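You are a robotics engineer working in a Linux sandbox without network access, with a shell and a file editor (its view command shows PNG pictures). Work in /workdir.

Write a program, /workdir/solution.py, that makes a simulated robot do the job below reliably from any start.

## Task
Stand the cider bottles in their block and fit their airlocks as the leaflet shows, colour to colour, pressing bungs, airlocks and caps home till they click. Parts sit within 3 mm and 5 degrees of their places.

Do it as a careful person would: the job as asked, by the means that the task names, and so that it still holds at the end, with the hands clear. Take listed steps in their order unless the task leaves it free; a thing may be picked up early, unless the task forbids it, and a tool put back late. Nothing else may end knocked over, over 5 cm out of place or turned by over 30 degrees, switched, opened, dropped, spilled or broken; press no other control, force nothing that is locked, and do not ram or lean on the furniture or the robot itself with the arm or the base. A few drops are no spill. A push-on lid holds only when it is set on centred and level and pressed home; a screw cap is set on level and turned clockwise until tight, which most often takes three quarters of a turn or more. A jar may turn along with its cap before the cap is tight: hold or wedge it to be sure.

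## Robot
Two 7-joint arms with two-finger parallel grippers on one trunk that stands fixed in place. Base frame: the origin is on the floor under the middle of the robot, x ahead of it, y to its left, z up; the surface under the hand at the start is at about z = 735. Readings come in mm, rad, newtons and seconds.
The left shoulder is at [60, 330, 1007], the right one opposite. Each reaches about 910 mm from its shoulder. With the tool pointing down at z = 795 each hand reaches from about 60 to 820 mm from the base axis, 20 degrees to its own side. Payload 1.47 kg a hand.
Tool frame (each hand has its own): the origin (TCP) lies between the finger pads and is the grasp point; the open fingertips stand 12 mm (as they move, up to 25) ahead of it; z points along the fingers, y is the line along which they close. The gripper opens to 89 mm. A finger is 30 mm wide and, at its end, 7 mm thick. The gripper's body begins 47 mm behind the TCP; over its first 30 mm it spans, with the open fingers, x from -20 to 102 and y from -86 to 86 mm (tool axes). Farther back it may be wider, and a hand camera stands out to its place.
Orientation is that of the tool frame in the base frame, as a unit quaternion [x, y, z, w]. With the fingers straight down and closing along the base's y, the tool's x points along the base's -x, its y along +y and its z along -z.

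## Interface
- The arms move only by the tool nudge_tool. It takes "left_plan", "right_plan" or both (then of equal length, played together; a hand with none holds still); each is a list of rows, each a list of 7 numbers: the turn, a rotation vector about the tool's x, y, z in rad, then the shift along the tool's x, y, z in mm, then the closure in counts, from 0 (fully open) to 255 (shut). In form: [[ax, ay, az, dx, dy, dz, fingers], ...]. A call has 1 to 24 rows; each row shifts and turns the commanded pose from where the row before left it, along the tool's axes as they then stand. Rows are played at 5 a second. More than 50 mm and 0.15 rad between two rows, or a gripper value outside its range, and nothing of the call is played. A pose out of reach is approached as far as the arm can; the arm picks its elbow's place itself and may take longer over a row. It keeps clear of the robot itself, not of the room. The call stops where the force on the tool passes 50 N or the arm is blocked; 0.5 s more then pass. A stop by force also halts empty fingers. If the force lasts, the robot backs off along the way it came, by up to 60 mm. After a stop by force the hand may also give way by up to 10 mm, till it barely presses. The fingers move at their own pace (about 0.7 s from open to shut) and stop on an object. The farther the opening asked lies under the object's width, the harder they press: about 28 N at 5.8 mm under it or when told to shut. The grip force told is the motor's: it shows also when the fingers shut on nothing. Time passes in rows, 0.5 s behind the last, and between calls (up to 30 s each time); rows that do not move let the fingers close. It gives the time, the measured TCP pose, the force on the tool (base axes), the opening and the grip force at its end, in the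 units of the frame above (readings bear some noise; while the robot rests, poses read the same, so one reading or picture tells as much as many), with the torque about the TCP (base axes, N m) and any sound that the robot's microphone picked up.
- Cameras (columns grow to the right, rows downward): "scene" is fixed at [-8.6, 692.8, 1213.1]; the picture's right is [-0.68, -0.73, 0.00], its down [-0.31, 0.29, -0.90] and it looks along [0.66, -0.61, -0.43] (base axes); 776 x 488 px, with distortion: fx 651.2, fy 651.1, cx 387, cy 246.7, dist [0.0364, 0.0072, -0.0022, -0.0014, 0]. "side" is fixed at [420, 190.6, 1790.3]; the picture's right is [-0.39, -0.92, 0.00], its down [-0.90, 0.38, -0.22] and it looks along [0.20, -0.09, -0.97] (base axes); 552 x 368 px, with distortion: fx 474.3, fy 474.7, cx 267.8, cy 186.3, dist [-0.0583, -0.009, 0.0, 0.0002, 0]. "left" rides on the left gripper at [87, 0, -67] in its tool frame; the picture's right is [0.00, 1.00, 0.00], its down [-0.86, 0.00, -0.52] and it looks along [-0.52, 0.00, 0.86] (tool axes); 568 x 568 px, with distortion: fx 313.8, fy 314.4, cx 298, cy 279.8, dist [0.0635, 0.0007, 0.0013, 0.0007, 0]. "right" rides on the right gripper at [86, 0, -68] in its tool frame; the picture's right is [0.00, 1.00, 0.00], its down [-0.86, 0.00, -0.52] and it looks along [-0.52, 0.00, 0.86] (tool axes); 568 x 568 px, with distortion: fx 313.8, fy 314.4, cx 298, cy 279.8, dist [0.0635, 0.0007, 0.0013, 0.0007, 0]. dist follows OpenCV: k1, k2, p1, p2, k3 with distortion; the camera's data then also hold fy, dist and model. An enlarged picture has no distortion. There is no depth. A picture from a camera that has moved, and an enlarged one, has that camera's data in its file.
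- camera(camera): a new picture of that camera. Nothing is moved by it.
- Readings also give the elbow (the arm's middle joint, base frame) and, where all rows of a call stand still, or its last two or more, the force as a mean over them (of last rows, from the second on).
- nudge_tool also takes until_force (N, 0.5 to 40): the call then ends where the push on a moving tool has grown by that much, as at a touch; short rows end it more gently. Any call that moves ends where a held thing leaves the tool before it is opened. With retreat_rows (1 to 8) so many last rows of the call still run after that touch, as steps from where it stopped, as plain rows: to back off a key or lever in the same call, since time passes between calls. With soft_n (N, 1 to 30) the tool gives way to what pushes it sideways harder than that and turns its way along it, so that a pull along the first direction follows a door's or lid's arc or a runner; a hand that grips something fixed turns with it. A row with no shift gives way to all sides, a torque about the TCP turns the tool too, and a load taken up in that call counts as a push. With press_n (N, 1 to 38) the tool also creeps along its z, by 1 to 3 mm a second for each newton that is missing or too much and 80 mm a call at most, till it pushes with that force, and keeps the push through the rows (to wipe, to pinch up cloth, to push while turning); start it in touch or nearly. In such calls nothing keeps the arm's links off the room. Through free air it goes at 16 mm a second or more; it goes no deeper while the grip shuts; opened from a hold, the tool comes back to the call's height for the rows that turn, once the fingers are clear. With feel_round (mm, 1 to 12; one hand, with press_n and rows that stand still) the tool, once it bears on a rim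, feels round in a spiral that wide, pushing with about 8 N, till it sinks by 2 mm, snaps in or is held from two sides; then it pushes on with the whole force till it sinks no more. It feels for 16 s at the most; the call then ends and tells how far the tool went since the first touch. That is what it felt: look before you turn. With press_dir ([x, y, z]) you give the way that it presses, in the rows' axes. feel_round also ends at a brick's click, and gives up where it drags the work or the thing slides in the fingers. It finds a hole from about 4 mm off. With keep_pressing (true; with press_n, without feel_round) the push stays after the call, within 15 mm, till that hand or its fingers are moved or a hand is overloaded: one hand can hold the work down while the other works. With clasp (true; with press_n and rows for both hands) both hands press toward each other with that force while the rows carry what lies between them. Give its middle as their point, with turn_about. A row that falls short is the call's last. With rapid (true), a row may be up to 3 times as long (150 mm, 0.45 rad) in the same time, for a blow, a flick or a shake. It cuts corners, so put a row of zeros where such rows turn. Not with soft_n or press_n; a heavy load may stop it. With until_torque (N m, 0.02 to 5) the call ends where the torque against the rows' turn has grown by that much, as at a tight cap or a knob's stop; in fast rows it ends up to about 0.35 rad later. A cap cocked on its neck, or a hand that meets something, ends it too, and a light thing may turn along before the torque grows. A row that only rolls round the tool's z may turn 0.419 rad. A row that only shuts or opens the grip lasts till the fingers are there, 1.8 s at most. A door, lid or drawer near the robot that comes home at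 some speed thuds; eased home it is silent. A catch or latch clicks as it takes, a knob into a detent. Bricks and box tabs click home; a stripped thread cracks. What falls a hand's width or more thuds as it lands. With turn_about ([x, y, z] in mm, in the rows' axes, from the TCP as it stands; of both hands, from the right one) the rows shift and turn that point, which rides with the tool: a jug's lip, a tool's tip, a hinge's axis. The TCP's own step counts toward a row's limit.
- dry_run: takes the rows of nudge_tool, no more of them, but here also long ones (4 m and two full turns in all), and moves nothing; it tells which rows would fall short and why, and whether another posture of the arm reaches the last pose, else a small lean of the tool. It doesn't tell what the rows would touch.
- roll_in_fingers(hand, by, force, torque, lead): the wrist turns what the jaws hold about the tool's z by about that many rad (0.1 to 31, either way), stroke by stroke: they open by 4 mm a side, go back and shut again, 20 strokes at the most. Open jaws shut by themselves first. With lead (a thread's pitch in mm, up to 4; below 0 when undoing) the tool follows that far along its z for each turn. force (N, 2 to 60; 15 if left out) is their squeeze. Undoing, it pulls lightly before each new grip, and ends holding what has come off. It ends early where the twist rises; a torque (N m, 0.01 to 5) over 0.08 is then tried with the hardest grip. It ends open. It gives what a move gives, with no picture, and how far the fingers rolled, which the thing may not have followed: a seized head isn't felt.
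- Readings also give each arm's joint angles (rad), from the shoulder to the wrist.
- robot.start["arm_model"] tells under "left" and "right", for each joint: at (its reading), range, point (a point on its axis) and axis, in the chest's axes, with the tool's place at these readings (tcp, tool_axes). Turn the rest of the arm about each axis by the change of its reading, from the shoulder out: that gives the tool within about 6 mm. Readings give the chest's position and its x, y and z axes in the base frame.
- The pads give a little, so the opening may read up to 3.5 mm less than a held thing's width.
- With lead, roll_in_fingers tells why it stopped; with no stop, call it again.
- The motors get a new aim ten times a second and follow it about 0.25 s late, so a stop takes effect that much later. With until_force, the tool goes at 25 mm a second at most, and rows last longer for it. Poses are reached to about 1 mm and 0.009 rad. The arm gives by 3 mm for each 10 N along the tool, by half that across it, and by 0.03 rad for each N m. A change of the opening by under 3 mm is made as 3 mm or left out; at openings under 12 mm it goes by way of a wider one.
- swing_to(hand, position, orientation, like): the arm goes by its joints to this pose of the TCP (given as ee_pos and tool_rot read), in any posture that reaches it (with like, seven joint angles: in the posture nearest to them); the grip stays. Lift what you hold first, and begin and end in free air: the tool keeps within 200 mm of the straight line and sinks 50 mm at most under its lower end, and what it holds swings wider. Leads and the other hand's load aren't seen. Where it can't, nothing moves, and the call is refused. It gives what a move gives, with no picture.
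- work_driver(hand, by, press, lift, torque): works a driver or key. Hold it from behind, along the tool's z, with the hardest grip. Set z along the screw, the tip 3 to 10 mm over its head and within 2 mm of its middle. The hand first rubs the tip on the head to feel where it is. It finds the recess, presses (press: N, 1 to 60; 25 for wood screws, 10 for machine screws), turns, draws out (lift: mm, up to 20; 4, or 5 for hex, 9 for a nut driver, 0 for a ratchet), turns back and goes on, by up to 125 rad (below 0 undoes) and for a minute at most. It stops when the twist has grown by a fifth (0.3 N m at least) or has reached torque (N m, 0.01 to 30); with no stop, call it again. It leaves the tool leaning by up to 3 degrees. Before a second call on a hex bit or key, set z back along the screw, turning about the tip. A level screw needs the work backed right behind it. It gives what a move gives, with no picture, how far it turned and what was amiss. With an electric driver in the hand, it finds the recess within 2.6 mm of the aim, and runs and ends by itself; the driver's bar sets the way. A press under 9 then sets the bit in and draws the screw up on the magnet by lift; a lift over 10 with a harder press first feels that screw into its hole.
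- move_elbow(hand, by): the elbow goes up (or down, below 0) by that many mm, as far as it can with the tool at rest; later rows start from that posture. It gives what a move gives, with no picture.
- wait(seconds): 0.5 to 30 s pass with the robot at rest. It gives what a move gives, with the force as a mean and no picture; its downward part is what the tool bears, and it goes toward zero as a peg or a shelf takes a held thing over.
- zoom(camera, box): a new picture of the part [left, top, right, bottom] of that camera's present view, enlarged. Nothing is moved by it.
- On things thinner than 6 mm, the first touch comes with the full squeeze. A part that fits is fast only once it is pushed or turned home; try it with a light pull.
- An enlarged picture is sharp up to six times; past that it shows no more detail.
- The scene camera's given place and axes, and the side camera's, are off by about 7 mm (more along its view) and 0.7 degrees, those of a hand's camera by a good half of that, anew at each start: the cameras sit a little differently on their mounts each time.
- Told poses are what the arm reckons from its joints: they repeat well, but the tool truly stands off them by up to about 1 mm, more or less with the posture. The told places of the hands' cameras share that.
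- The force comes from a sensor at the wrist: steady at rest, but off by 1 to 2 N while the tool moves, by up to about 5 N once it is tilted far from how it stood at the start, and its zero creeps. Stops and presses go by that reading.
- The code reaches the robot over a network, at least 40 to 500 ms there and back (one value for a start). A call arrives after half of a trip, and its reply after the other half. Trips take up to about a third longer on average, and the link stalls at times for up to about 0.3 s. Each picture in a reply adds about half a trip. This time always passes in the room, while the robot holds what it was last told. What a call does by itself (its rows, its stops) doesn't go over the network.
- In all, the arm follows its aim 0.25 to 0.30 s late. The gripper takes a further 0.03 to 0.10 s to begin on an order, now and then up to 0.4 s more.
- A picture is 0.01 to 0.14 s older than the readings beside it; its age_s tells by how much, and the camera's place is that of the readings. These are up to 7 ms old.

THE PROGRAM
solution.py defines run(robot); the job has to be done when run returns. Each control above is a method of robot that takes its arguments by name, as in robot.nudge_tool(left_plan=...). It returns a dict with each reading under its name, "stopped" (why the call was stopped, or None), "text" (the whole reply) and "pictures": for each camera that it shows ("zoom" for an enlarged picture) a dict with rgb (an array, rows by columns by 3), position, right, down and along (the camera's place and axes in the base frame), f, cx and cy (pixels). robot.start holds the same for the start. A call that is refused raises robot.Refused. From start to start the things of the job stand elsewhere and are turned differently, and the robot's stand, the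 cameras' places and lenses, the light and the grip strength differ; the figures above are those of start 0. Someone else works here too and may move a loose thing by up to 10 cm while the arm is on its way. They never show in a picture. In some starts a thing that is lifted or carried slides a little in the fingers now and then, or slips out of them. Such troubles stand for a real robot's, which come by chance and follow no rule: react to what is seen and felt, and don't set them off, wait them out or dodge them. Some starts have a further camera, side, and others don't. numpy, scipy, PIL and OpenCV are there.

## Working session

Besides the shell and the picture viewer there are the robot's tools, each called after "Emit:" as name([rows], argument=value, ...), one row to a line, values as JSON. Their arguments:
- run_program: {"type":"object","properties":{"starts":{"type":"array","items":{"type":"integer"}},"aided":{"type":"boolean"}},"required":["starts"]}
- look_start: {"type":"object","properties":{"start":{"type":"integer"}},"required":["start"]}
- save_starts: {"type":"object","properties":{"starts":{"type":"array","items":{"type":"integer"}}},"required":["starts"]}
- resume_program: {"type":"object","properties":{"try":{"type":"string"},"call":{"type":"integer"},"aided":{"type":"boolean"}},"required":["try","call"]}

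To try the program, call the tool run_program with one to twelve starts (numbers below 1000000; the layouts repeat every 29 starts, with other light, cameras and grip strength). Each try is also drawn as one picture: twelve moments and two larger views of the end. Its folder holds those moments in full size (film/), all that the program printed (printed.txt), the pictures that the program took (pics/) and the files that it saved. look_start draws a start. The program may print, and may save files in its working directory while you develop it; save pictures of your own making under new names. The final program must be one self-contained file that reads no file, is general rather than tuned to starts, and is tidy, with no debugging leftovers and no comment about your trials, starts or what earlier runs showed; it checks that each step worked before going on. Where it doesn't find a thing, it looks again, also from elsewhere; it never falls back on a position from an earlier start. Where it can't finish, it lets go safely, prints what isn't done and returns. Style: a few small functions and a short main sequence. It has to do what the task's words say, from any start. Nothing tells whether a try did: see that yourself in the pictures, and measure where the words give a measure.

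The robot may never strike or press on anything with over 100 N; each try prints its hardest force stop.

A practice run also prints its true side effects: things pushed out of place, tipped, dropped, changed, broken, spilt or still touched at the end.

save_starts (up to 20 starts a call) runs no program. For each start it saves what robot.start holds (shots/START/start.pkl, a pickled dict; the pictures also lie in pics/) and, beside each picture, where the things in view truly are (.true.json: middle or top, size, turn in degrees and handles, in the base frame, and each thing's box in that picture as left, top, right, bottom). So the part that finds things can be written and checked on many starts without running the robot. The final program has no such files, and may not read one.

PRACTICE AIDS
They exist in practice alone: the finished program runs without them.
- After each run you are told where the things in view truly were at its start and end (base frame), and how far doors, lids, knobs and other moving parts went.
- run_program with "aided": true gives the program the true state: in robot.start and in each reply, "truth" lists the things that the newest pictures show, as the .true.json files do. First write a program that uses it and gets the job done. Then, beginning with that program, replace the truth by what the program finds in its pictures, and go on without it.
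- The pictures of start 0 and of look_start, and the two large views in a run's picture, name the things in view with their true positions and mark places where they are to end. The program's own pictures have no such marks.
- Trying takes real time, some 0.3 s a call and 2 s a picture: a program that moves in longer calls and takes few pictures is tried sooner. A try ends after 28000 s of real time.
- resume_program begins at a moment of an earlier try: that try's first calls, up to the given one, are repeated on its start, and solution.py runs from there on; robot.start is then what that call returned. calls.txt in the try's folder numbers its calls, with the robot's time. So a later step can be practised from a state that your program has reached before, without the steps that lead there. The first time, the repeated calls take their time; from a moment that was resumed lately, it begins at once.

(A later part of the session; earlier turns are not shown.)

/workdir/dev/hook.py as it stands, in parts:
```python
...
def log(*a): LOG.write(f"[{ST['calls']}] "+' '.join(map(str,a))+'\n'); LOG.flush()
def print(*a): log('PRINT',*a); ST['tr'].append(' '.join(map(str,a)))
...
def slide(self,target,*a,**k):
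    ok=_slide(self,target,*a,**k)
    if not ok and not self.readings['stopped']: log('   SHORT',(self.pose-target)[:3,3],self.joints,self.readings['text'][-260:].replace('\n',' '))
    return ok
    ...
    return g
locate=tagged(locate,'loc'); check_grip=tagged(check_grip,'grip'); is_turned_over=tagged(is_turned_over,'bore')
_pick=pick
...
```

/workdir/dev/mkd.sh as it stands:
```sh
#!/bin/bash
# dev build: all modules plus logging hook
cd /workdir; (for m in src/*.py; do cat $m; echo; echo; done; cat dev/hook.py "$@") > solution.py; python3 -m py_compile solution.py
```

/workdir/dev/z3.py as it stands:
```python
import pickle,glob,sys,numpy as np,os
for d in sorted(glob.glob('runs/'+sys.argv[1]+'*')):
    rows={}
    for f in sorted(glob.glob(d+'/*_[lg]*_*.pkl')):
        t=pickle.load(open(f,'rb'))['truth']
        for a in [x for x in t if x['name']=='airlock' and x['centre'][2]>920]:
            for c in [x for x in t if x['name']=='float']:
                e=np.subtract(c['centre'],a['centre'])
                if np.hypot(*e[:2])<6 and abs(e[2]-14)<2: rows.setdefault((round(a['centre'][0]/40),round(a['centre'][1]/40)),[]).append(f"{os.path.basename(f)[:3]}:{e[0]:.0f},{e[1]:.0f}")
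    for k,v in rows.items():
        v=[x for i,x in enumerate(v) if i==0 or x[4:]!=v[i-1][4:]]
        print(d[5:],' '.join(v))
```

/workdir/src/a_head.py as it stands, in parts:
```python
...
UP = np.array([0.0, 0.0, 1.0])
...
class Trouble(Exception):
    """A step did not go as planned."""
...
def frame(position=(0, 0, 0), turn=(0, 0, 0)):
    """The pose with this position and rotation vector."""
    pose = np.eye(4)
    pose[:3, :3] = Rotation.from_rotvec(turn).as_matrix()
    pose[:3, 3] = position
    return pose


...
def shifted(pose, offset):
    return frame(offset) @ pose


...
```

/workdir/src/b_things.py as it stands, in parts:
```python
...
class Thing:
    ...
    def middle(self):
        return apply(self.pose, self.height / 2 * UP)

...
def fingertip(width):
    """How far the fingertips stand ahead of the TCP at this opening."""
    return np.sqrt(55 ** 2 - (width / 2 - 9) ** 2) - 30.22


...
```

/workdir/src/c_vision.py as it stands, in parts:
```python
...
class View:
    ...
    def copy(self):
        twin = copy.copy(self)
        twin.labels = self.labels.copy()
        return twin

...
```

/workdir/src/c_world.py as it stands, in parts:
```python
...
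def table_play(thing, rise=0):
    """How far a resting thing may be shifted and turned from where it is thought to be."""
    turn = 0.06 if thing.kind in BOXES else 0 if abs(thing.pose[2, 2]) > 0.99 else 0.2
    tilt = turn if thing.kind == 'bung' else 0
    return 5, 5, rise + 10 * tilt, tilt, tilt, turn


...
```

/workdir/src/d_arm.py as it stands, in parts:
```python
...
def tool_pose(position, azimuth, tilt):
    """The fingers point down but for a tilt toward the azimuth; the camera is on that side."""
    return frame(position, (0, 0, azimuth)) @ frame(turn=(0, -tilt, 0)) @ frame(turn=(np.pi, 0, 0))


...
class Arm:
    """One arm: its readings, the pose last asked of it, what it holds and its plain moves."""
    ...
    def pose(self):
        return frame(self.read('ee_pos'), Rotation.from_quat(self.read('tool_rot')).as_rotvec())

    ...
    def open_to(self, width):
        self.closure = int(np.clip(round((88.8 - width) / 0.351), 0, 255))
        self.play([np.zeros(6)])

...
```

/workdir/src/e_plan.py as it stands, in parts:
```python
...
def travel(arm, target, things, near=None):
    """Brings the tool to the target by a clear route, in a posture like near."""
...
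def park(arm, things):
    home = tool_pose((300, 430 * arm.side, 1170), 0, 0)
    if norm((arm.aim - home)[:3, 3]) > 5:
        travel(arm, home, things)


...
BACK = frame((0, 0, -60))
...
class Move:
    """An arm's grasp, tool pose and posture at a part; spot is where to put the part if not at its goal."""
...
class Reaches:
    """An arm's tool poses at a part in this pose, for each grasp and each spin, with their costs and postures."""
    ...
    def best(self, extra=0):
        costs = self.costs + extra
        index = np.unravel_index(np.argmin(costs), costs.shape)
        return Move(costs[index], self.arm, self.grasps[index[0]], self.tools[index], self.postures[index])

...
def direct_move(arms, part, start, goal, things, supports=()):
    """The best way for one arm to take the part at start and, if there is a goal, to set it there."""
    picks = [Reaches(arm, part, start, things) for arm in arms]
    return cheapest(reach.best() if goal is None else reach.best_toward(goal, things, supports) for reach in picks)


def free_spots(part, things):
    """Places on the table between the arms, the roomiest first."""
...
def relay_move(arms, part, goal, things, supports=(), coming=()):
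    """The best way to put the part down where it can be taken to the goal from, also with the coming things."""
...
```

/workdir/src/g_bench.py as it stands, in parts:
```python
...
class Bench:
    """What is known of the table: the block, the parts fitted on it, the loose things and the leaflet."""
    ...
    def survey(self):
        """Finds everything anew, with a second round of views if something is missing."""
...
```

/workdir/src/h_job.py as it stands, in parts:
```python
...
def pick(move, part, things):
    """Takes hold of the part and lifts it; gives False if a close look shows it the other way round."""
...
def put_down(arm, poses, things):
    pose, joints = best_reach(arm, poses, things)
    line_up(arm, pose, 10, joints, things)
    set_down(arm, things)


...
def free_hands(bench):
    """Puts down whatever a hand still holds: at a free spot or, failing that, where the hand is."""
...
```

Emit:
run_program(starts=[2,12,13,15,16,18,19,20,21,22,27,28], aided=true)

```text
start 2: the program ran to its end; ended at 656 s after 380 calls; force stops 0; side effects: none; picture: runs/021_start2/film.png
truly, at the start (base frame, mm): bottle block middle [675.0, 71.0, 758.0], turned 12.0 degrees; apple cider bottle middle [646.0, 233.0, 810.0], turned 62.0 degrees; float middle [496.0, 231.0, 752.0], turned -71.0 degrees; pear cider bottle middle [516.0, -133.0, 810.0], turned 3.0 degrees; float middle [740.0, -187.0, 752.0], turned 35.0 degrees; bung middle [411.0, 108.0, 750.0], turned 1.0 degrees; airlock middle [434.0, 302.0, 753.0], turned -106.0 degrees; airlock cap middle [660.0, 495.0, 741.0], turned -118.0 degrees; bung middle [512.0, -224.0, 750.0], turned -126.0 degrees; airlock middle [510.0, 95.0, 753.0], turned 86.0 degrees;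 airlock cap middle [847.0, -301.0, 741.0], turned 64.0 degrees; airlock holder middle [644.0, -210.0, 748.0], turned -90.0 degrees; airlock holder middle [644.0, 390.0, 748.0], turned -90.0 degrees
truly, at the end (base frame, mm): bottle block middle [676.0, 71.0, 758.0], turned 12.0 degrees; apple cider bottle middle [621.0, 65.0, 822.0], turned -44.0 degrees; float middle [621.0, 62.0, 942.0], turned 137.0 degrees; pear cider bottle middle [730.0, 89.0, 822.0], turned 45.0 degrees; float middle [730.0, 87.0, 942.0], turned -51.0 degrees; bung middle [621.0, 65.0, 896.0], turned -12.0 degrees; airlock middle [621.0, 65.0, 928.0], turned 69.0 degrees; airlock cap middle [621.0, 65.0, 963.0], turned 154.0 degrees; bung middle [730.0, 89.0, 896.0], turned -126.0 degrees; airlock middle [730.0, 89.0, 928.0], turned 78.0 degrees; airlock cap middle [730.0, 89.0, 963.0], turned 104.0 degrees
calls 380 Trouble: the green cap is not where it was expected.

start 12: the program ran to its end; ended at 630 s after 380 calls; force stops 0; side effects: none; picture: runs/021_start12/film.png
truly, at the start (base frame, mm): bottle block middle [413.0, -136.0, 758.0], turned -159.0 degrees; apple cider bottle middle [500.0, 13.0, 810.0], turned -160.0 degrees; float middle [666.0, 155.0, 752.0], turned 27.0 degrees; pear cider bottle middle [733.0, -253.0, 810.0], turned 16.0 degrees; float middle [714.0, -40.0, 752.0], turned 153.0 degrees; bung middle [592.0, 70.0, 750.0], turned 157.0 degrees; airlock middle [498.0, 152.0, 753.0], turned -176.0 degrees; airlock cap middle [592.0, -48.0, 741.0], turned -75.0 degrees; bung middle [588.0, -262.0, 750.0], turned -131.0 degrees; airlock middle [740.0, -158.0, 753.0], turned -82.0 degrees; airlock cap middle [799.0, -408.0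, 741.0], turned -139.0 degrees; airlock holder middle [644.0, 240.0, 748.0], turned -90.0 degrees; airlock holder middle [644.0, -360.0, 748.0], turned -90.0 degrees
truly, at the end (base frame, mm): bottle block middle [413.0, -136.0, 758.0], turned -159.0 degrees; apple cider bottle middle [468.0, -122.0, 822.0], turned 34.0 degrees; float middle [363.0, -160.0, 942.0], turned -100.0 degrees; pear cider bottle middle [364.0, -160.0, 822.0], turned 155.0 degrees; float middle [466.0, -122.0, 942.0], turned -128.0 degrees; bung middle [468.0, -122.0, 896.0], turned -98.0 degrees; airlock middle [468.0, -122.0, 928.0], turned 137.0 degrees; airlock cap middle [468.0, -122.0, 963.0], turned -90.0 degrees; bung middle [364.0, -160.0, 896.0], turned 173.0 degrees; airlock middle [364.0, -160.0, 928.0], turned 180.0 degrees; airlock cap middle [364.0, -160.0, 963.0], turned -139.0 degrees
calls 380 Trouble: the green airlock is not where it was expected.

start 13: the program ran to its end; ended at 553 s after 346 calls; force stops 0; side effects: none; picture: runs/021_start13/film.png
truly, at the start (base frame, mm): bottle block middle [525.0, 154.0, 758.0], turned 84.0 degrees; apple cider bottle middle [798.0, 164.0, 810.0], turned 17.0 degrees; float middle [408.0, 261.0, 752.0], turned -163.0 degrees; pear cider bottle middle [522.0, -154.0, 810.0], turned 89.0 degrees; float middle [765.0, 67.0, 752.0], turned 23.0 degrees; bung middle [502.0, 448.0, 750.0], turned 2.0 degrees; airlock middle [680.0, 138.0, 753.0], turned -144.0 degrees; airlock cap middle [659.0, 253.0, 741.0], turned 17.0 degrees; bung middle [557.0, -8.0, 750.0], turned -172.0 degrees; airlock middle [757.0, -179.0, 778.0], turned 41.0 degrees; airlock cap middle [690.0, 33.0, 741.0],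 turned 123.0 degrees; airlock holder middle [694.0, 390.0, 748.0], turned -90.0 degrees
truly, at the end (base frame, mm): bottle block middle [526.0, 154.0, 758.0], turned 84.0 degrees; apple cider bottle middle [515.0, 99.0, 822.0], turned 2.0 degrees; float middle [517.0, 98.0, 942.0], turned 65.0 degrees; pear cider bottle middle [525.0, 210.0, 822.0], turned 179.0 degrees; float middle [525.0, 208.0, 942.0], turned 39.0 degrees; bung middle [515.0, 99.0, 896.0], turned 16.0 degrees; airlock middle [515.0, 99.0, 928.0], turned -97.0 degrees; airlock cap middle [515.0, 99.0, 963.0], turned -73.0 degrees; bung middle [525.0, 210.0, 896.0], turned -146.0 degrees; airlock middle [525.0, 210.0, 928.0], turned -65.0 degrees; airlock cap middle [525.0, 210.0, 963.0], turned -163.0 degrees
calls 346

start 15: the program ran to its end; ended at 781 s after 430 calls; force stops 0; side effects: none; picture: runs/021_start15/film.png
truly, at the start (base frame, mm): bottle block middle [704.0, 92.0, 758.0], turned 1.0 degrees; apple cider bottle middle [828.0, 309.0, 810.0], turned -92.0 degrees; float middle [659.0, 271.0, 752.0], turned 123.0 degrees; pear cider bottle middle [879.0, -210.0, 810.0], turned 172.0 degrees; float middle [755.0, 193.0, 752.0], turned 165.0 degrees; bung middle [517.0, 238.0, 750.0], turned 160.0 degrees; airlock middle [615.0, 348.0, 753.0], turned -92.0 degrees; airlock cap middle [511.0, -49.0, 741.0], turned -59.0 degrees; bung middle [702.0, -113.0, 750.0], turned 161.0 degrees; airlock middle [880.0, 209.0, 753.0], turned 94.0 degrees; airlock cap middle [602.0, -111.0, 741.0], turned 157.0 degrees
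truly, at the end (base frame, mm): bottle block middle [704.0, 92.0, 758.0], turned 1.0 degrees; apple cider bottle middle [647.0, 96.0, 822.0], turned -2.0 degrees; float middle [659.0, 271.0, 752.0], turned 123.0 degrees; pear cider bottle middle [760.0, 99.0, 822.0], turned -159.0 degrees; float middle [755.0, 193.0, 752.0], turned 165.0 degrees; bung middle [647.0, 96.0, 896.0], turned 37.0 degrees; airlock middle [647.0, 96.0, 928.0], turned -114.0 degrees; airlock cap middle [511.0, -49.0, 741.0], turned -59.0 degrees; bung middle [760.0, 99.0, 896.0], turned 167.0 degrees; airlock middle [880.0, 209.0, 753.0], turned 94.0 degrees; airlock cap middle [602.0, -111.0, 741.0], turned 157.0 degrees
calls 430 Trouble: no hand can get at the green bottle.|Trouble: no hand can get at the green bottle.|Trouble: no hand can get at the green airlock.|Trouble: no hand can get at the green airlock.|Trouble: no hand can get at the green airlock.|Trouble: no hand can get at the green airlock.|Trouble: no hand can get at the green airlock.|Trouble: no hand can get at the green airlock.|Trouble: no hand can get a

start 16: the program ran to its end; ended at 628 s after 393 calls; force stops 0; side effects: none; picture: runs/021_start16/film.png
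truly, at the start (base frame, mm): bottle block middle [611.0, -55.0, 758.0], turned 7.0 degrees; apple cider bottle middle [656.0, -237.0, 810.0], turned -18.0 degrees; float middle [498.0, 245.0, 752.0], turned -111.0 degrees; pear cider bottle middle [405.0, -284.0, 810.0], turned -81.0 degrees; float middle [825.0, -287.0, 752.0], turned -13.0 degrees; bung middle [724.0, 113.0, 750.0], turned 87.0 degrees; airlock middle [641.0, 124.0, 753.0], turned -27.0 degrees; airlock cap middle [825.0, 33.0, 741.0], turned 29.0 degrees; bung middle [549.0, -191.0, 750.0], turned -27.0 degrees; airlock middle [753.0, -273.0, 753.0], turned -1.0 degrees; airlock cap middle [459.0, -190.0, 741.0], turned 118.0 degrees; airlock holder middle [644.0, 190.0, 748.0], turned -90.0 degrees
truly, at the end (base frame, mm): bottle block middle [611.0, -55.0, 758.0], turned 7.0 degrees; apple cider bottle middle [556.0, -57.0, 822.0], turned -95.0 degrees; float middle [556.0, -60.0, 942.0], turned 82.0 degrees; pear cider bottle middle [667.0, -42.0, 822.0], turned 39.0 degrees; float middle [667.0, -43.0, 942.0], turned 20.0 degrees; bung middle [556.0, -57.0, 896.0], turned 57.0 degrees; airlock middle [556.0, -57.0, 928.0], turned -135.0 degrees; airlock cap middle [556.0, -57.0, 963.0], turned -123.0 degrees; bung middle [667.0, -42.0, 896.0], turned -147.0 degrees; airlock middle [667.0, -42.0, 928.0], turned -75.0 degrees; airlock cap middle [667.0, -42.0, 963.0], turned 58.0 degrees
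calls 393 Trouble: the red cap is not where it was expected.

start 18: the program ran to its end; ended at 721 s after 358 calls; force stops 0; side effects: none; picture: runs/021_start18/film.png
truly, at the start (base frame, mm): bottle block middle [725.0, 95.0, 758.0], turned 5.0 degrees; apple cider bottle middle [834.0, -85.0, 810.0], turned 75.0 degrees; float middle [520.0, 113.0, 752.0], turned 101.0 degrees; pear cider bottle middle [650.0, -33.0, 810.0], turned -144.0 degrees; float middle [573.0, -329.0, 752.0], turned 37.0 degrees; bung middle [708.0, 213.0, 750.0], turned 150.0 degrees; airlock middle [443.0, 128.0, 753.0], turned 123.0 degrees; airlock cap middle [564.0, 351.0, 741.0], turned -69.0 degrees; bung middle [791.0, -234.0, 750.0], turned -164.0 degrees; airlock middle [680.0, -218.0, 753.0], turned 150.0 degrees; airlock cap middle [591.0, -179.0, 741.0], turned 69.0 degrees; airlock holder middle [694.0, -310.0, 748.0], turned -90.0 degrees; airlock holder middle [694.0, 290.0, 748.0], turned -90.0 degrees
truly, at the end (base frame, mm): bottle block middle [726.0, 96.0, 758.0], turned 5.0 degrees; apple cider bottle middle [671.0, 97.0, 822.0], turned 12.0 degrees; float middle [672.0, 99.0, 942.0], turned -112.0 degrees; pear cider bottle middle [782.0, 107.0, 822.0], turned 154.0 degrees; float middle [782.0, 108.0, 942.0], turned 64.0 degrees; bung middle [671.0, 97.0, 896.0], turned 180.0 degrees; airlock middle [671.0, 97.0, 928.0], turned -162.0 degrees; airlock cap middle [671.0, 97.0, 963.0], turned 155.0 degrees; bung middle [782.0, 107.0, 896.0], turned -62.0 degrees; airlock middle [782.0, 107.0, 928.0], turned -121.0 degrees; airlock cap middle [782.0, 107.0, 963.0], turned 38.0 degrees
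calls 358

start 19: the program ran to its end; ended at 588 s after 321 calls; force stops 0; side effects: none; picture: runs/021_start19/film.png
truly, at the start (base frame, mm): bottle block middle [478.0, -18.0, 758.0], turned -115.0 degrees; apple cider bottle middle [760.0, 140.0, 810.0], turned 45.0 degrees; float middle [706.0, -147.0, 752.0], turned 132.0 degrees; pear cider bottle middle [508.0, -232.0, 810.0], turned 89.0 degrees; float middle [752.0, 17.0, 752.0], turned 19.0 degrees; bung middle [611.0, 5.0, 750.0], turned -154.0 degrees; airlock middle [669.0, 262.0, 753.0], turned -155.0 degrees; airlock cap middle [530.0, 151.0, 741.0], turned -105.0 degrees; bung middle [717.0, -436.0, 750.0], turned -31.0 degrees; airlock middle [740.0, -311.0, 752.0], turned -92.0 degrees; airlock cap middle [673.0, -78.0, 741.0], turned -26.0 degrees; airlock holder middle [626.0, 346.0, 748.0], turned -111.0 degrees; airlock holder middle [597.0, -328.0, 748.0], turned -89.0 degrees
truly, at the end (base frame, mm): bottle block middle [478.0, -17.0, 758.0], turned -115.0 degrees; apple cider bottle middle [508.0, 30.0, 822.0], turned 31.0 degrees; float middle [460.0, -72.0, 942.0], turned -3.0 degrees; pear cider bottle middle [460.0, -70.0, 822.0], turned 104.0 degrees; float middle [508.0, 28.0, 942.0], turned 17.0 degrees; bung middle [508.0, 30.0, 896.0], turned 160.0 degrees; airlock middle [508.0, 30.0, 928.0], turned 68.0 degrees; airlock cap middle [508.0, 30.0, 963.0], turned 90.0 degrees; bung middle [460.0, -70.0, 896.0], turned -32.0 degrees; airlock middle [460.0, -70.0, 928.0], turned 89.0 degrees; airlock cap middle [460.0, -70.0, 963.0], turned -11.0 degrees
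calls 321

start 20: the program ran to its end; ended at 633 s after 358 calls; force stops 0; side effects: none; picture: runs/021_start20/film.png
truly, at the start (base frame, mm): bottle block middle [502.0, -100.0, 758.0], turned 0.0 degrees; apple cider bottle middle [781.0, 110.0, 810.0], turned -154.0 degrees; float middle [408.0, 60.0, 752.0], turned -76.0 degrees; pear cider bottle middle [667.0, -232.0, 810.0], turned 168.0 degrees; float middle [587.0, -229.0, 752.0], turned -112.0 degrees; bung middle [432.0, 131.0, 750.0], turned 119.0 degrees; airlock middle [705.0, 203.0, 753.0], turned 142.0 degrees; airlock cap middle [365.0, 123.0, 741.0], turned 29.0 degrees; bung middle [606.0, 15.0, 750.0], turned 50.0 degrees; airlock middle [490.0, -198.0, 753.0], turned 169.0 degrees; airlock cap middle [403.0, -239.0, 741.0], turned -23.0 degrees; airlock holder middle [644.0, 290.0, 748.0], turned -90.0 degrees; airlock holder middle [644.0, -310.0, 748.0], turned -90.0 degrees
truly, at the end (base frame, mm): bottle block middle [502.0, -100.0, 758.0], turned 0.0 degrees; apple cider bottle middle [446.0, -95.0, 822.0], turned -63.0 degrees; float middle [445.0, -96.0, 942.0], turned -146.0 degrees; pear cider bottle middle [559.0, -93.0, 822.0], turned 107.0 degrees; float middle [562.0, -93.0, 942.0], turned -114.0 degrees; bung middle [446.0, -95.0, 896.0], turned 117.0 degrees; airlock middle [446.0, -95.0, 928.0], turned 116.0 degrees; airlock cap middle [446.0, -95.0, 963.0], turned 105.0 degrees; bung middle [559.0, -93.0, 896.0], turned 140.0 degrees; airlock middle [559.0, -93.0, 928.0], turned -72.0 degrees; airlock cap middle [559.0, -93.0, 963.0], turned 82.0 degrees
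calls 358 Trouble: the float is not where it was expected.

start 21: the program ran to its end; ended at 499 s after 308 calls; force stops 0; side effects: none; picture: runs/021_start21/film.png
truly, at the start (base frame, mm): bottle block middle [648.0, 86.0, 758.0], turned -95.0 degrees; apple cider bottle middle [685.0, 283.0, 810.0], turned -74.0 degrees; float middle [552.0, 47.0, 752.0], turned 51.0 degrees; pear cider bottle middle [735.0, -107.0, 810.0], turned -51.0 degrees; float middle [660.0, -69.0, 752.0], turned -146.0 degrees; bung middle [746.0, 379.0, 750.0], turned 115.0 degrees; airlock middle [688.0, 458.0, 753.0], turned 9.0 degrees; airlock cap middle [577.0, 299.0, 741.0], turned -41.0 degrees; bung middle [766.0, 90.0, 750.0], turned -4.0 degrees; airlock middle [479.0, -2.0, 753.0], turned -70.0 degrees; airlock cap middle [486.0, 169.0, 741.0], turned -34.0 degrees; airlock holder middle [644.0, -210.0, 748.0], turned -90.0 degrees
truly, at the end (base frame, mm): bottle block middle [649.0, 85.0, 758.0], turned -95.0 degrees; apple cider bottle middle [660.0, 140.0, 822.0], turned 150.0 degrees; float middle [661.0, 139.0, 942.0], turned -141.0 degrees; pear cider bottle middle [650.0, 29.0, 822.0], turned 54.0 degrees; float middle [650.0, 28.0, 942.0], turned 154.0 degrees; bung middle [660.0, 140.0, 896.0], turned 5.0 degrees; airlock middle [660.0, 140.0, 928.0], turned 85.0 degrees; airlock cap middle [660.0, 140.0, 963.0], turned -56.0 degrees; bung middle [650.0, 29.0, 896.0], turned -18.0 degrees; airlock middle [650.0, 29.0, 928.0], turned -67.0 degrees; airlock cap middle [650.0, 29.0, 963.0], turned 57.0 degrees
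calls 308

start 22: the program ran to its end; ended at 754 s after 407 calls; force stops 0; side effects: none; picture: runs/021_start22/film.png
truly, at the start (base frame, mm): bottle block middle [563.0, 7.0, 758.0], turned -69.0 degrees; apple cider bottle middle [739.0, 141.0, 810.0], turned -91.0 degrees; float middle [366.0, 175.0, 752.0], turned -143.0 degrees; pear cider bottle middle [769.0, -198.0, 810.0], turned 3.0 degrees; float middle [813.0, -52.0, 752.0], turned -86.0 degrees; bung middle [611.0, 182.0, 750.0], turned -145.0 degrees; airlock middle [725.0, 223.0, 753.0], turned -9.0 degrees; airlock cap middle [545.0, 409.0, 741.0], turned -36.0 degrees; bung middle [435.0, -251.0, 750.0], turned -10.0 degrees; airlock middle [541.0, -175.0, 753.0], turned 29.0 degrees; airlock cap middle [697.0, -199.0, 741.0], turned -94.0 degrees; airlock holder middle [644.0, 290.0, 748.0], turned -90.0 degrees; airlock holder middle [644.0, -310.0, 748.0], turned -90.0 degrees
truly, at the end (base frame, mm): bottle block middle [563.0, 7.0, 758.0], turned -69.0 degrees; apple cider bottle middle [549.0, 61.0, 822.0], turned -106.0 degrees; float middle [547.0, 63.0, 942.0], turned 109.0 degrees; pear cider bottle middle [589.0, -42.0, 822.0], turned 90.0 degrees; float middle [591.0, -43.0, 942.0], turned -75.0 degrees; bung middle [549.0, 61.0, 896.0], turned -164.0 degrees; airlock middle [549.0, 61.0, 928.0], turned 75.0 degrees; airlock cap middle [549.0, 61.0, 963.0], turned 129.0 degrees; bung middle [589.0, -42.0, 896.0], turned 48.0 degrees; airlock middle [589.0, -42.0, 928.0], turned -134.0 degrees; airlock cap middle [589.0, -42.0, 963.0], turned 106.0 degrees
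calls 407 Trouble: the green bottle is not properly in the hand.|Trouble: the float is not where it was expected.

start 27: the program ran to its end; ended at 674 s after 378 calls; force stops 0; side effects: none; picture: runs/021_start27/film.png
truly, at the start (base frame, mm): bottle block middle [546.0, 156.0, 758.0], turned 160.0 degrees; apple cider bottle middle [714.0, -9.0, 810.0], turned -22.0 degrees; float middle [604.0, 280.0, 752.0], turned 82.0 degrees; pear cider bottle middle [535.0, 11.0, 810.0], turned 114.0 degrees; float middle [742.0, 181.0, 752.0], turned 97.0 degrees; bung middle [703.0, 301.0, 750.0], turned 162.0 degrees; airlock middle [501.0, 307.0, 753.0], turned -109.0 degrees; airlock cap middle [825.0, 477.0, 741.0], turned 52.0 degrees; bung middle [697.0, -269.0, 750.0], turned 125.0 degrees; airlock middle [431.0, -135.0, 753.0], turned 165.0 degrees; airlock cap middle [756.0, -197.0, 741.0], turned -75.0 degrees; airlock holder middle [644.0, 390.0, 748.0], turned -90.0 degrees; airlock holder middle [528.0, -155.0, 748.0], turned -105.0 degrees
truly, at the end (base frame, mm): bottle block middle [546.0, 156.0, 758.0], turned 160.0 degrees; apple cider bottle middle [598.0, 131.0, 822.0], turned -7.0 degrees; float middle [597.0, 132.0, 942.0], turned -144.0 degrees; pear cider bottle middle [493.0, 171.0, 822.0], turned -111.0 degrees; float middle [492.0, 168.0, 942.0], turned -144.0 degrees; bung middle [598.0, 131.0, 896.0], turned -33.0 degrees; airlock middle [598.0, 131.0, 928.0], turned 70.0 degrees; airlock cap middle [598.0, 131.0, 963.0], turned 142.0 degrees; bung middle [493.0, 171.0, 896.0], turned 69.0 degrees; airlock middle [493.0, 171.0, 928.0], turned 106.0 degrees; airlock cap middle [493.0, 171.0,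 963.0], turned 30.0 degrees
calls 378 Trouble: the red airlock is not where it was expected.

start 28: the program ran to its end; ended at 517 s after 330 calls; force stops 0; side effects: none; picture: runs/021_start28/film.png
truly, at the start (base frame, mm): bottle block middle [675.0, -27.0, 758.0], turned -71.0 degrees; apple cider bottle middle [506.0, 71.0, 810.0], turned 127.0 degrees; float middle [502.0, -92.0, 752.0], turned -172.0 degrees; pear cider bottle middle [741.0, -212.0, 810.0], turned 113.0 degrees; float middle [605.0, -252.0, 752.0], turned -53.0 degrees; bung middle [629.0, 256.0, 759.0], turned -4.0 degrees; airlock middle [764.0, 337.0, 753.0], turned -57.0 degrees; airlock cap middle [575.0, 191.0, 741.0], turned -150.0 degrees; bung middle [429.0, -215.0, 750.0], turned 31.0 degrees; airlock middle [496.0, -325.0, 753.0], turned -94.0 degrees; airlock cap middle [840.0, -291.0, 741.0], turned -115.0 degrees; airlock holder middle [568.0, 300.0, 748.0], turned -116.0 degrees; airlock holder middle [644.0, -310.0, 748.0], turned -90.0 degrees
truly, at the end (base frame, mm): bottle block middle [675.0, -28.0, 758.0], turned -71.0 degrees; apple cider bottle middle [662.0, 27.0, 822.0], turned 112.0 degrees; float middle [661.0, 27.0, 942.0], turned -142.0 degrees; pear cider bottle middle [699.0, -78.0, 822.0], turned 128.0 degrees; float middle [698.0, -78.0, 942.0], turned -112.0 degrees; bung middle [662.0, 27.0, 896.0], turned 33.0 degrees; airlock middle [662.0, 27.0, 928.0], turned -142.0 degrees; airlock cap middle [662.0, 27.0, 963.0], turned -178.0 degrees; bung middle [699.0, -78.0, 896.0], turned -178.0 degrees; airlock middle [699.0, -78.0, 928.0], turned -144.0 degrees; airlock cap middle [699.0, -78.0, 963.0], turned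 -114.0 degrees
calls 330 Trouble: the green bung is not where it was expected.
```

```bash
cd /workdir; OMP_NUM_THREADS=1 python3 dev/z2.py 021 | cut -c1-130; python3 dev/z3.py 021; grep -h "snap" runs/021_start*/log.txt -A1 | grep -v "^--" | paste - - | awk '{print $4,$(NF>20?1:1)}' >/dev/null; for k in bung airlock cap; do echo -n "$k: "; grep -h -B1 "inserted True [a-z]* $k" runs/021_start*/log.txt | grep snap | sed "s/.*press_n': \([0-9]*\).*/\1/" | sort -n | uniq -c | tr '\n' ' '; echo; done
```

```text
021_start12/291_loc_float.pkl off 2.6 x -0.9 y 2.4 [-2.5  0.4] [-3.  0.] sh0.63 tilt 15 aim x 0.4 y -0.0 s0.63
021_start12/316_loc_float.pkl off 0.7 x 0.0 y -0.7 [-0.7  0.1] [0. 0.] sh0.64 tilt 28 aim x 0.8 y -0.1 s0.65
021_start13/230_loc_float.pkl off 2.6 x 0.0 y 2.6 [ 2.2 -1.3] [ 3. -1.] sh0.70 tilt 1 aim x 0.4 y -0.3 s0.74
021_start13/254_loc_float.pkl off 2.1 x -0.5 y -2.1 [ 0.  -2.1] [ 0. -2.] sh0.70 tilt 28 aim x 0.2 y -0.2 s0.79
021_start16/236_loc_float.pkl off 2.4 x 0.0 y -2.4 [ 0.  -2.4] [ 0. -2.] sh0.77 tilt 1 aim x 0.3 y -0.2 s0.86
021_start16/262_loc_float.pkl off 0.6 x 0.2 y 0.5 [ 0.1 -0.6] [ 0. -1.] sh0.80 tilt 45 aim x 0.1 y 0.0 s0.75
021_start18/270_loc_float.pkl off 2.0 x -1.0 y -1.7 [1.  1.7] [1. 2.] sh0.73 tilt 16 aim x 0.2 y -0.2 s0.77
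021_start18/293_loc_float.pkl off 1.2 x 0.8 y -0.8 [-0.5  1. ] [0. 1.] sh0.78 tilt 45 aim x 0.4 y -0.1 s0.80
021_start19/218_loc_float.pkl off 2.0 x -0.3 y 2.0 [-0.7 -1.9] [-1. -2.] sh0.68 tilt 16 aim x -0.1 y 0.2 s0.71
021_start19/242_loc_float.pkl off 2.0 x 0.1 y -2.0 [-0.5 -2. ] [-1. -2.] sh0.69 tilt 1 aim x 0.5 y 0.5 s0.74
021_start2/220_loc_float.pkl off 3.3 x -0.6 y -3.2 [ 0.3 -3.3] [ 0. -3.] sh0.79 tilt 1 aim x -0.0 y 0.2 s0.86
021_start2/270_loc_float.pkl off 1.3 x 0.2 y 1.3 [ 0.5 -1.2] [ 1. -1.] sh0.84 tilt 30 aim x 0.1 y 0.4 s0.70
021_start20/262_loc_float.pkl off 1.7 x 1.5 y 0.8 [-0.9 -1.5] [ 0. -2.] sh0.69 tilt 1 aim x 0.4 y -0.2 s0.62
021_start20/286_loc_float.pkl off 2.8 x -0.5 y -2.8 [ 2.8 -0.5] [2. 0.] sh0.63 tilt 1 aim x 0.2 y 0.1 s0.64
021_start21/226_loc_float.pkl off 1.4 x -0.9 y 1.0 [ 1.2 -0.7] [ 1. -1.] sh0.76 tilt 1 aim x 0.4 y 0.3 s0.81
021_start21/250_loc_float.pkl off 0.3 x -0.2 y 0.2 [ 0.1 -0.3] [ 0. -1.] sh0.76 tilt 16 aim x -0.0 y 0.3 s0.75
021_start22/292_loc_float.pkl off 3.0 x 0.2 y -3.0 [-2.2  2. ] [-2.  2.] sh0.72 tilt 1 aim x 0.3 y 0.1 s0.73
021_start22/315_loc_float.pkl off 1.7 x -0.1 y -1.7 [ 1.4 -0.9] [ 2. -1.] sh0.70 tilt 29 aim x 0.4 y -0.2 s0.71
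021_start27/279_loc_float.pkl off 1.7 x -0.3 y 1.6 [-0.7  1.5] [-1.  1.] sh0.66 tilt 1 aim x 0.0 y 0.2 s0.73
021_start27/300_loc_float.pkl off 3.0 x -0.6 y 3.0 [-0.2 -3. ] [ 0. -3.] sh0.63 tilt 1 aim x 0.5 y -0.2 s0.63
021_start28/236_loc_float.pkl off 0.9 x 0.9 y -0.0 [-0.9  0.3] [-1.  0.] sh0.71 tilt 16 aim x 0.4 y 0.0 s0.70
021_start28/260_loc_float.pkl off 1.7 x 1.7 y -0.4 [-1.6 -0.5] [-2.  0.] sh0.72 tilt 16 aim x 0.3 y -0.0 s0.73
021_start12 291:-3,0 338:-2,0
021_start12 316:0,0 379:-1,0
021_start13 230:3,-1 305:2,-1
021_start13 254:0,-2
021_start16 236:0,-2 360:0,-3
021_start16 262:0,-1
021_start18 270:1,2
021_start18 293:0,1
021_start19 218:-1,-2 318:0,-2
021_start19 242:-1,-2 318:0,-2
021_start2 220:0,-3
021_start2 270:1,-1 378:0,-2
021_start20 262:0,-2 326:-1,-1
021_start20 286:2,0 357:3,0
021_start21 226:1,-1
021_start21 250:0,-1
021_start22 292:-2,2
021_start22 315:2,-1
021_start27 279:-1,1
021_start27 300:0,-3 376:-1,-3
021_start28 236:-1,0
021_start28 260:-2,0 327:-1,0
bung:      15 20       9 24 
airlock:      17 17       6 20 
cap:      11 17      11 20 
```

```bash
cd /workdir && cat > dev/x6.py <<'E'
# practice: scatter of a float dropped from the fingers
def _run(robot):
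    readings=dict(robot.start); left,right=Arm(robot,'left',readings),Arm(robot,'right',readings); left.other,right.other=right,left
    bench=Bench([left,right]); bench.survey()
    ms=[]
    for part in [t for t in bench.others if t.kind=='float']:
        g=(tool_pose(29*UP,0,0)@frame((0,0,4-fingertip(22))))[None]
        ms+=[(Reaches(a,part,part.pose,bench.things,grasps=g).best(),part) for a in bench.arms]
    move,part=min(ms,key=lambda m:m[0].cost); arm=move.arm; part.pose=move.tool@inv(move.grasp); home=part.pose.copy()
    park(arm.other,bench.things); arm.open_to(32); travel(arm,move.tool@BACK,bench.things,move.joints)
    L=lambda:_locate(arm,part,[],table_play(part,1))
    L(); arm.slide(part.pose@move.grasp); L()
    for rep in range(5):
        for depth in (6,10,14):
            for mode in 'ABCD':
                tool=shifted(part.pose@move.grasp,(10-depth)*UP)
                arm.slide(tool); arm.open_to(0); w=arm.width
                up=shifted(home@move.grasp,(10-depth+depth+9)*UP); arm.slide(up); ws=[w]
                for o in {'A':(32,),'B':(w+.8,32),'C':(w-2.4,w+.8,32),'D':(w+3,32)}[mode]: arm.open_to(o); ws.append(arm.width)
                part.pose=home.copy(); L()
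                log('DROP',depth,mode,*((part.pose-home)[:3,3]@move.tool[:3,:3])[:2].round(2),ws)
E
sed -i 's/^locate=tagged(locate/_locate=locate; locate=tagged(locate/' dev/hook.py; dev/mkd.sh dev/x6.py
```

```text
(no output)
```

Emit:
run_program(starts=[2,22,27])

```text
start 2: the program ran to its end; ended at 81 s after 39 calls; force stops 0; side effects: none; picture: runs/022_start2/film.png
truly, at the start (base frame, mm): bottle block middle [675.0, 71.0, 758.0], turned 12.0 degrees; apple cider bottle middle [646.0, 233.0, 810.0], turned 62.0 degrees; float middle [496.0, 231.0, 752.0], turned -71.0 degrees; pear cider bottle middle [516.0, -133.0, 810.0], turned 3.0 degrees; float middle [740.0, -187.0, 752.0], turned 35.0 degrees; bung middle [411.0, 108.0, 750.0], turned 1.0 degrees; airlock middle [434.0, 302.0, 753.0], turned -106.0 degrees; airlock cap middle [660.0, 495.0, 741.0], turned -118.0 degrees; bung middle [512.0, -224.0, 750.0], turned -126.0 degrees; airlock middle [510.0, 95.0, 753.0], turned 86.0 degrees; airlock cap middle [847.0, -301.0, 741.0], turned 64.0 degrees; airlock holder middle [644.0, -210.0, 748.0], turned -90.0 degrees; airlock holder middle [644.0, 390.0, 748.0], turned -90.0 degrees
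truly, at the end (base frame, mm): bottle block middle [675.0, 71.0, 758.0], turned 12.0 degrees; apple cider bottle middle [646.0, 233.0, 810.0], turned 62.0 degrees; float middle [522.0, 152.0, 752.0], turned -70.0 degrees; pear cider bottle middle [516.0, -133.0, 810.0], turned 3.0 degrees; float middle [740.0, -187.0, 752.0], turned 35.0 degrees; bung middle [411.0, 108.0, 750.0], turned 1.0 degrees; airlock middle [434.0, 302.0, 753.0], turned -106.0 degrees; airlock cap middle [660.0, 495.0, 741.0], turned -118.0 degrees; bung middle [512.0, -224.0, 750.0], turned -126.0 degrees; airlock middle [510.0, 95.0, 753.0], turned 86.0 degrees; airlock cap middle [847.0, -301.0, 741.0], turned 64.0 degrees; airlock holder middle [644.0, 390.0, 748.0], turned -90.0 degrees
CRASH .py", line 1706, in <lambda>
    L=lambda:_locate(arm,part,[],table_play(part,1))
             ~~~~~~~^^^^^^^^^^^^^^^^^^^^^^^^^^^^^^^^
  File "solution.py", line 1160, in locate
    raise Trouble(f'the {thing} is not where it was expected')
<run_path>.Trouble: the float is not where it was expected

calls 39

start 22: the program ran to its end; ended at 93 s after 48 calls; force stops 0; side effects: none; picture: runs/022_start22/film.png
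truly, at the start (base frame, mm): bottle block middle [563.0, 7.0, 758.0], turned -69.0 degrees; apple cider bottle middle [739.0, 141.0, 810.0], turned -91.0 degrees; float middle [366.0, 175.0, 752.0], turned -143.0 degrees; pear cider bottle middle [769.0, -198.0, 810.0], turned 3.0 degrees; float middle [813.0, -52.0, 752.0], turned -86.0 degrees; bung middle [611.0, 182.0, 750.0], turned -145.0 degrees; airlock middle [725.0, 223.0, 753.0], turned -9.0 degrees; airlock cap middle [545.0, 409.0, 741.0], turned -36.0 degrees; bung middle [435.0, -251.0, 750.0], turned -10.0 degrees; airlock middle [541.0, -175.0, 753.0], turned 29.0 degrees; airlock cap middle [697.0, -199.0, 741.0], turned -94.0 degrees; airlock holder middle [644.0, 290.0, 748.0], turned -90.0 degrees; airlock holder middle [644.0, -310.0, 748.0], turned -90.0 degrees
truly, at the end (base frame, mm): bottle block middle [563.0, 7.0, 758.0], turned -69.0 degrees; apple cider bottle middle [739.0, 141.0, 810.0], turned -91.0 degrees; float middle [382.0, 193.0, 746.0], turned 144.0 degrees; pear cider bottle middle [769.0, -198.0, 810.0], turned 3.0 degrees; float middle [813.0, -52.0, 752.0], turned -86.0 degrees; bung middle [611.0, 182.0, 750.0], turned -145.0 degrees; airlock middle [725.0, 223.0, 753.0], turned -9.0 degrees; airlock cap middle [545.0, 409.0, 741.0], turned -36.0 degrees; bung middle [435.0, -251.0, 750.0], turned -10.0 degrees; airlock middle [541.0, -175.0, 753.0], turned 29.0 degrees; airlock cap middle [697.0, -199.0, 741.0], turned -94.0 degrees; airlock holder middle [644.0, 290.0, 748.0], turned -90.0 degrees
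CRASH .py", line 1706, in <lambda>
    L=lambda:_locate(arm,part,[],table_play(part,1))
             ~~~~~~~^^^^^^^^^^^^^^^^^^^^^^^^^^^^^^^^
  File "solution.py", line 1160, in locate
    raise Trouble(f'the {thing} is not where it was expected')
<run_path>.Trouble: the float is not where it was expected

calls 48

start 27: the program ran to its end; ended at 87 s after 45 calls; force stops 0; side effects: none; picture: runs/022_start27/film.png
truly, at the start (base frame, mm): bottle block middle [546.0, 156.0, 758.0], turned 160.0 degrees; apple cider bottle middle [714.0, -9.0, 810.0], turned -22.0 degrees; float middle [604.0, 280.0, 752.0], turned 82.0 degrees; pear cider bottle middle [535.0, 11.0, 810.0], turned 114.0 degrees; float middle [742.0, 181.0, 752.0], turned 97.0 degrees; bung middle [703.0, 301.0, 750.0], turned 162.0 degrees; airlock middle [501.0, 307.0, 753.0], turned -109.0 degrees; airlock cap middle [825.0, 477.0, 741.0], turned 52.0 degrees; bung middle [697.0, -269.0, 750.0], turned 125.0 degrees; airlock middle [431.0, -135.0, 753.0], turned 165.0 degrees; airlock cap middle [756.0, -197.0, 741.0], turned -75.0 degrees; airlock holder middle [644.0, 390.0, 748.0], turned -90.0 degrees; airlock holder middle [528.0, -155.0, 748.0], turned -105.0 degrees
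truly, at the end (base frame, mm): bottle block middle [546.0, 156.0, 758.0], turned 160.0 degrees; apple cider bottle middle [714.0, -9.0, 810.0], turned -22.0 degrees; float middle [588.0, 297.0, 746.0], turned 47.0 degrees; pear cider bottle middle [535.0, 11.0, 810.0], turned 114.0 degrees; float middle [742.0, 181.0, 752.0], turned 97.0 degrees; bung middle [703.0, 301.0, 750.0], turned 162.0 degrees; airlock middle [501.0, 307.0, 753.0], turned -109.0 degrees; airlock cap middle [825.0, 477.0, 741.0], turned 52.0 degrees; bung middle [697.0, -269.0, 750.0], turned 125.0 degrees; airlock middle [431.0, -135.0, 753.0], turned 165.0 degrees; airlock cap middle [756.0, -197.0, 741.0], turned -75.0 degrees; airlock holder middle [644.0, 390.0, 748.0], turned -90.0 degrees; leaflet middle [892.0, 142.0, 868.0], turned -88.0 degrees; airlock holder middle [528.0, -155.0, 748.0], turned -105.0 degrees
CRASH .py", line 1706, in <lambda>
    L=lambda:_locate(arm,part,[],table_play(part,1))
             ~~~~~~~^^^^^^^^^^^^^^^^^^^^^^^^^^^^^^^^
  File "solution.py", line 1160, in locate
    raise Trouble(f'the {thing} is not where it was expected')
<run_path>.Trouble: the float is not where it was expected

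calls 45
```

```bash
cd /workdir && cat > dev/z4.py <<'E'
import glob,sys,numpy as np,collections
R=collections.defaultdict(list)
for f in sorted(glob.glob(f'runs/{sys.argv[1]}_*/log.txt')):
    for l in open(f):
        p=l.split()
        if p[1:2]==['DROP']: R[p[2],p[3]].append((float(p[4]),float(p[5]),' '.join(p[6:])))
for k,v in R.items():
    a=np.array([x[:2] for x in v]); print(k,len(v),'rms',np.sqrt((a**2).mean(0)).round(2),'y',a[:,1].round(1).tolist(),v[0][2])
E
python3 dev/z4.py 022
```

```text
('6', 'A') 1 rms [0.26 0.58] y [0.6] [22.8, 32.8]
```

```bash
cd /workdir && cat > dev/x6.py <<'E'
# practice: scatter of a float dropped from the fingers
def _run(robot):
    readings=dict(robot.start); left,right=Arm(robot,'left',readings),Arm(robot,'right',readings); left.other,right.other=right,left
    bench=Bench([left,right]); bench.survey()
    todo=[(d,m) for rep in range(5) for d,m in VARIANTS]; home=None
    g=(tool_pose(29*UP,0,0)@frame((0,0,4-fingertip(22))))[None]
    for trial in range(12):
      try:
        fl=[t for t in bench.others if t.kind=='float']
        move,part=min([(Reaches(a,p,p.pose,bench.things,grasps=g).best(),p) for p in fl for a in bench.arms if p.pose[2,2]>.9],key=lambda m:m[0].cost,default=(Move(np.inf),0))
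        if move.cost>2:
            part=min(fl,key=lambda p:p.middle[0]); move=relay_move(bench.arms,part,frame((450,0,900)),bench.things)
            poses=[frame(s) for s in free_spots(part,bench.things)]
            ms=[(direct_move(bench.arms,part,part.pose,p,bench.things),p) for p in poses]; move,p=min(ms,key=lambda m:m[0].cost)
            if pick(move,part,bench.things): put_down(move.arm,[p],bench.things)
            continue
        arm=move.arm; part.pose=move.tool@inv(move.grasp); home=part.pose.copy()
        park(arm.other,bench.things); arm.open_to(32); travel(arm,move.tool@BACK,bench.things,move.joints)
        L=lambda:_locate(arm,part,[],table_play(part,1))
        L(); arm.slide(part.pose@move.grasp); L()
        while todo:
            depth,mode=todo.pop(0)
            tool=shifted(part.pose@move.grasp,(10-depth)*UP)
            arm.slide(tool); arm.open_to(0); w=arm.width
            up=shifted(home@move.grasp,19*UP); arm.slide(up); ws=[w]
            if arm.width<5: raise Trouble('lost')
            for o in {'A':(32,),'B':(w+.8,32),'C':(w-2.4,w+.8,32),'D':(w+3,32),'E':(w-2.4,32)}[mode]: arm.open_to(o); ws.append(arm.width)
            part.pose=home.copy()
            try: L()
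            except Trouble: log('DROP',depth,mode,0,9,ws); raise
            log('DROP',depth,mode,*((part.pose-home)[:3,3]@move.tool[:3,:3])[:2].round(2),ws)
        return
      except Trouble as e:
        log(e); free_hands(bench)
        for a in bench.arms: a.slide(shifted(a.aim,40*UP))
        bench.survey()
VARIANTS=[(14,'A'),(14,'C'),(10,'A'),(10,'C'),(10,'B'),(7,'C'),(10,'D')]
E
dev/mkd.sh dev/x6.py
```

```text
(no output)
```

Emit:
run_program(starts=[22,27,4], aided=true)

```text
start 22: the program ran to its end; ended at 732 s after 427 calls; force stops 0; side effects: none; picture: runs/023_start22/film.png
truly, at the start (base frame, mm): bottle block middle [563.0, 7.0, 758.0], turned -69.0 degrees; apple cider bottle middle [739.0, 141.0, 810.0], turned -91.0 degrees; float middle [366.0, 175.0, 752.0], turned -143.0 degrees; pear cider bottle middle [769.0, -198.0, 810.0], turned 3.0 degrees; float middle [813.0, -52.0, 752.0], turned -86.0 degrees; bung middle [611.0, 182.0, 750.0], turned -145.0 degrees; airlock middle [725.0, 223.0, 753.0], turned -9.0 degrees; airlock cap middle [545.0, 409.0, 741.0], turned -36.0 degrees; bung middle [435.0, -251.0, 750.0], turned -10.0 degrees; airlock middle [541.0, -175.0, 753.0], turned 29.0 degrees; airlock cap middle [697.0, -199.0, 741.0], turned -94.0 degrees; airlock holder middle [644.0, 290.0, 748.0], turned -90.0 degrees; airlock holder middle [644.0, -310.0, 748.0], turned -90.0 degrees
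truly, at the end (base frame, mm): bottle block middle [563.0, 7.0, 758.0], turned -69.0 degrees; apple cider bottle middle [739.0, 141.0, 810.0], turned -91.0 degrees; float middle [400.0, -41.0, 752.0], turned -112.0 degrees; pear cider bottle middle [769.0, -198.0, 810.0], turned 3.0 degrees; float middle [813.0, -52.0, 752.0], turned -86.0 degrees; bung middle [611.0, 182.0, 750.0], turned -145.0 degrees; airlock middle [725.0, 223.0, 753.0], turned -9.0 degrees; airlock cap middle [545.0, 409.0, 741.0], turned -36.0 degrees; bung middle [435.0, -251.0, 750.0], turned -10.0 degrees; airlock middle [541.0, -175.0, 753.0], turned 29.0 degrees; airlock cap middle [697.0, -199.0, 741.0], turned -94.0 degrees; airlock holder middle [644.0, -310.0, 748.0], turned -90.0 degrees; airlock holder middle [644.0, 290.0, 748.0], turned -90.0 degrees
calls 427

start 27: the program ran to its end; ended at 776 s after 461 calls; force stops 0; side effects: none; picture: runs/023_start27/film.png
truly, at the start (base frame, mm): bottle block middle [546.0, 156.0, 758.0], turned 160.0 degrees; apple cider bottle middle [714.0, -9.0, 810.0], turned -22.0 degrees; float middle [604.0, 280.0, 752.0], turned 82.0 degrees; pear cider bottle middle [535.0, 11.0, 810.0], turned 114.0 degrees; float middle [742.0, 181.0, 752.0], turned 97.0 degrees; bung middle [703.0, 301.0, 750.0], turned 162.0 degrees; airlock middle [501.0, 307.0, 753.0], turned -109.0 degrees; airlock cap middle [825.0, 477.0, 741.0], turned 52.0 degrees; bung middle [697.0, -269.0, 750.0], turned 125.0 degrees; airlock middle [431.0, -135.0, 753.0], turned 165.0 degrees; airlock cap middle [756.0, -197.0, 741.0], turned -75.0 degrees; airlock holder middle [644.0, 390.0, 748.0], turned -90.0 degrees; airlock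 holder middle [528.0, -155.0, 748.0], turned -105.0 degrees
truly, at the end (base frame, mm): bottle block middle [546.0, 156.0, 758.0], turned 160.0 degrees; apple cider bottle middle [714.0, -9.0, 810.0], turned -22.0 degrees; float middle [460.0, -260.0, 752.0], turned -66.0 degrees; pear cider bottle middle [535.0, 11.0, 810.0], turned 114.0 degrees; float middle [753.0, 161.0, 746.0], turned 30.0 degrees; bung middle [703.0, 301.0, 750.0], turned 162.0 degrees; airlock middle [501.0, 307.0, 753.0], turned -109.0 degrees; airlock cap middle [825.0, 477.0, 741.0], turned 52.0 degrees; bung middle [697.0, -269.0, 750.0], turned 125.0 degrees; airlock middle [431.0, -135.0, 753.0], turned 165.0 degrees; airlock cap middle [756.0, -197.0, 741.0], turned -75.0 degrees; airlock holder middle [528.0, -155.0, 748.0], turned -105.0 degrees
calls 461

start 4: the program ran to its end; ended at 733 s after 380 calls; force stops 0; side effects: none; picture: runs/023_start4/film.png
truly, at the start (base frame, mm): bottle block middle [468.0, 83.0, 758.0], turned 175.0 degrees; apple cider bottle middle [768.0, 372.0, 810.0], turned 34.0 degrees; float middle [768.0, 3.0, 752.0], turned 23.0 degrees; pear cider bottle middle [775.0, -173.0, 810.0], turned -106.0 degrees; float middle [698.0, 53.0, 752.0], turned 88.0 degrees; bung middle [443.0, 244.0, 750.0], turned 80.0 degrees; airlock middle [603.0, 254.0, 753.0], turned -116.0 degrees; airlock cap middle [686.0, -37.0, 741.0], turned 10.0 degrees; bung middle [514.0, -117.0, 750.0], turned 113.0 degrees; airlock middle [691.0, -354.0, 753.0], turned 52.0 degrees; airlock cap middle [411.0, -222.0, 741.0], turned -23.0 degrees; airlock holder middle [644.0, 340.0, 748.0], turned -90.0 degrees; airlock holder middle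 [644.0, -260.0, 748.0], turned -90.0 degrees
truly, at the end (base frame, mm): bottle block middle [468.0, 83.0, 758.0], turned 175.0 degrees; apple cider bottle middle [768.0, 372.0, 810.0], turned 34.0 degrees; float middle [768.0, 3.0, 752.0], turned 23.0 degrees; pear cider bottle middle [775.0, -173.0, 810.0], turned -106.0 degrees; float middle [715.0, 61.0, 746.0], turned 110.0 degrees; bung middle [443.0, 244.0, 750.0], turned 80.0 degrees; airlock middle [603.0, 254.0, 753.0], turned -116.0 degrees; airlock cap middle [686.0, -37.0, 741.0], turned 10.0 degrees; bung middle [514.0, -117.0, 750.0], turned 113.0 degrees; airlock middle [691.0, -354.0, 753.0], turned 52.0 degrees; airlock cap middle [411.0, -222.0, 741.0], turned -23.0 degrees
calls 380
```

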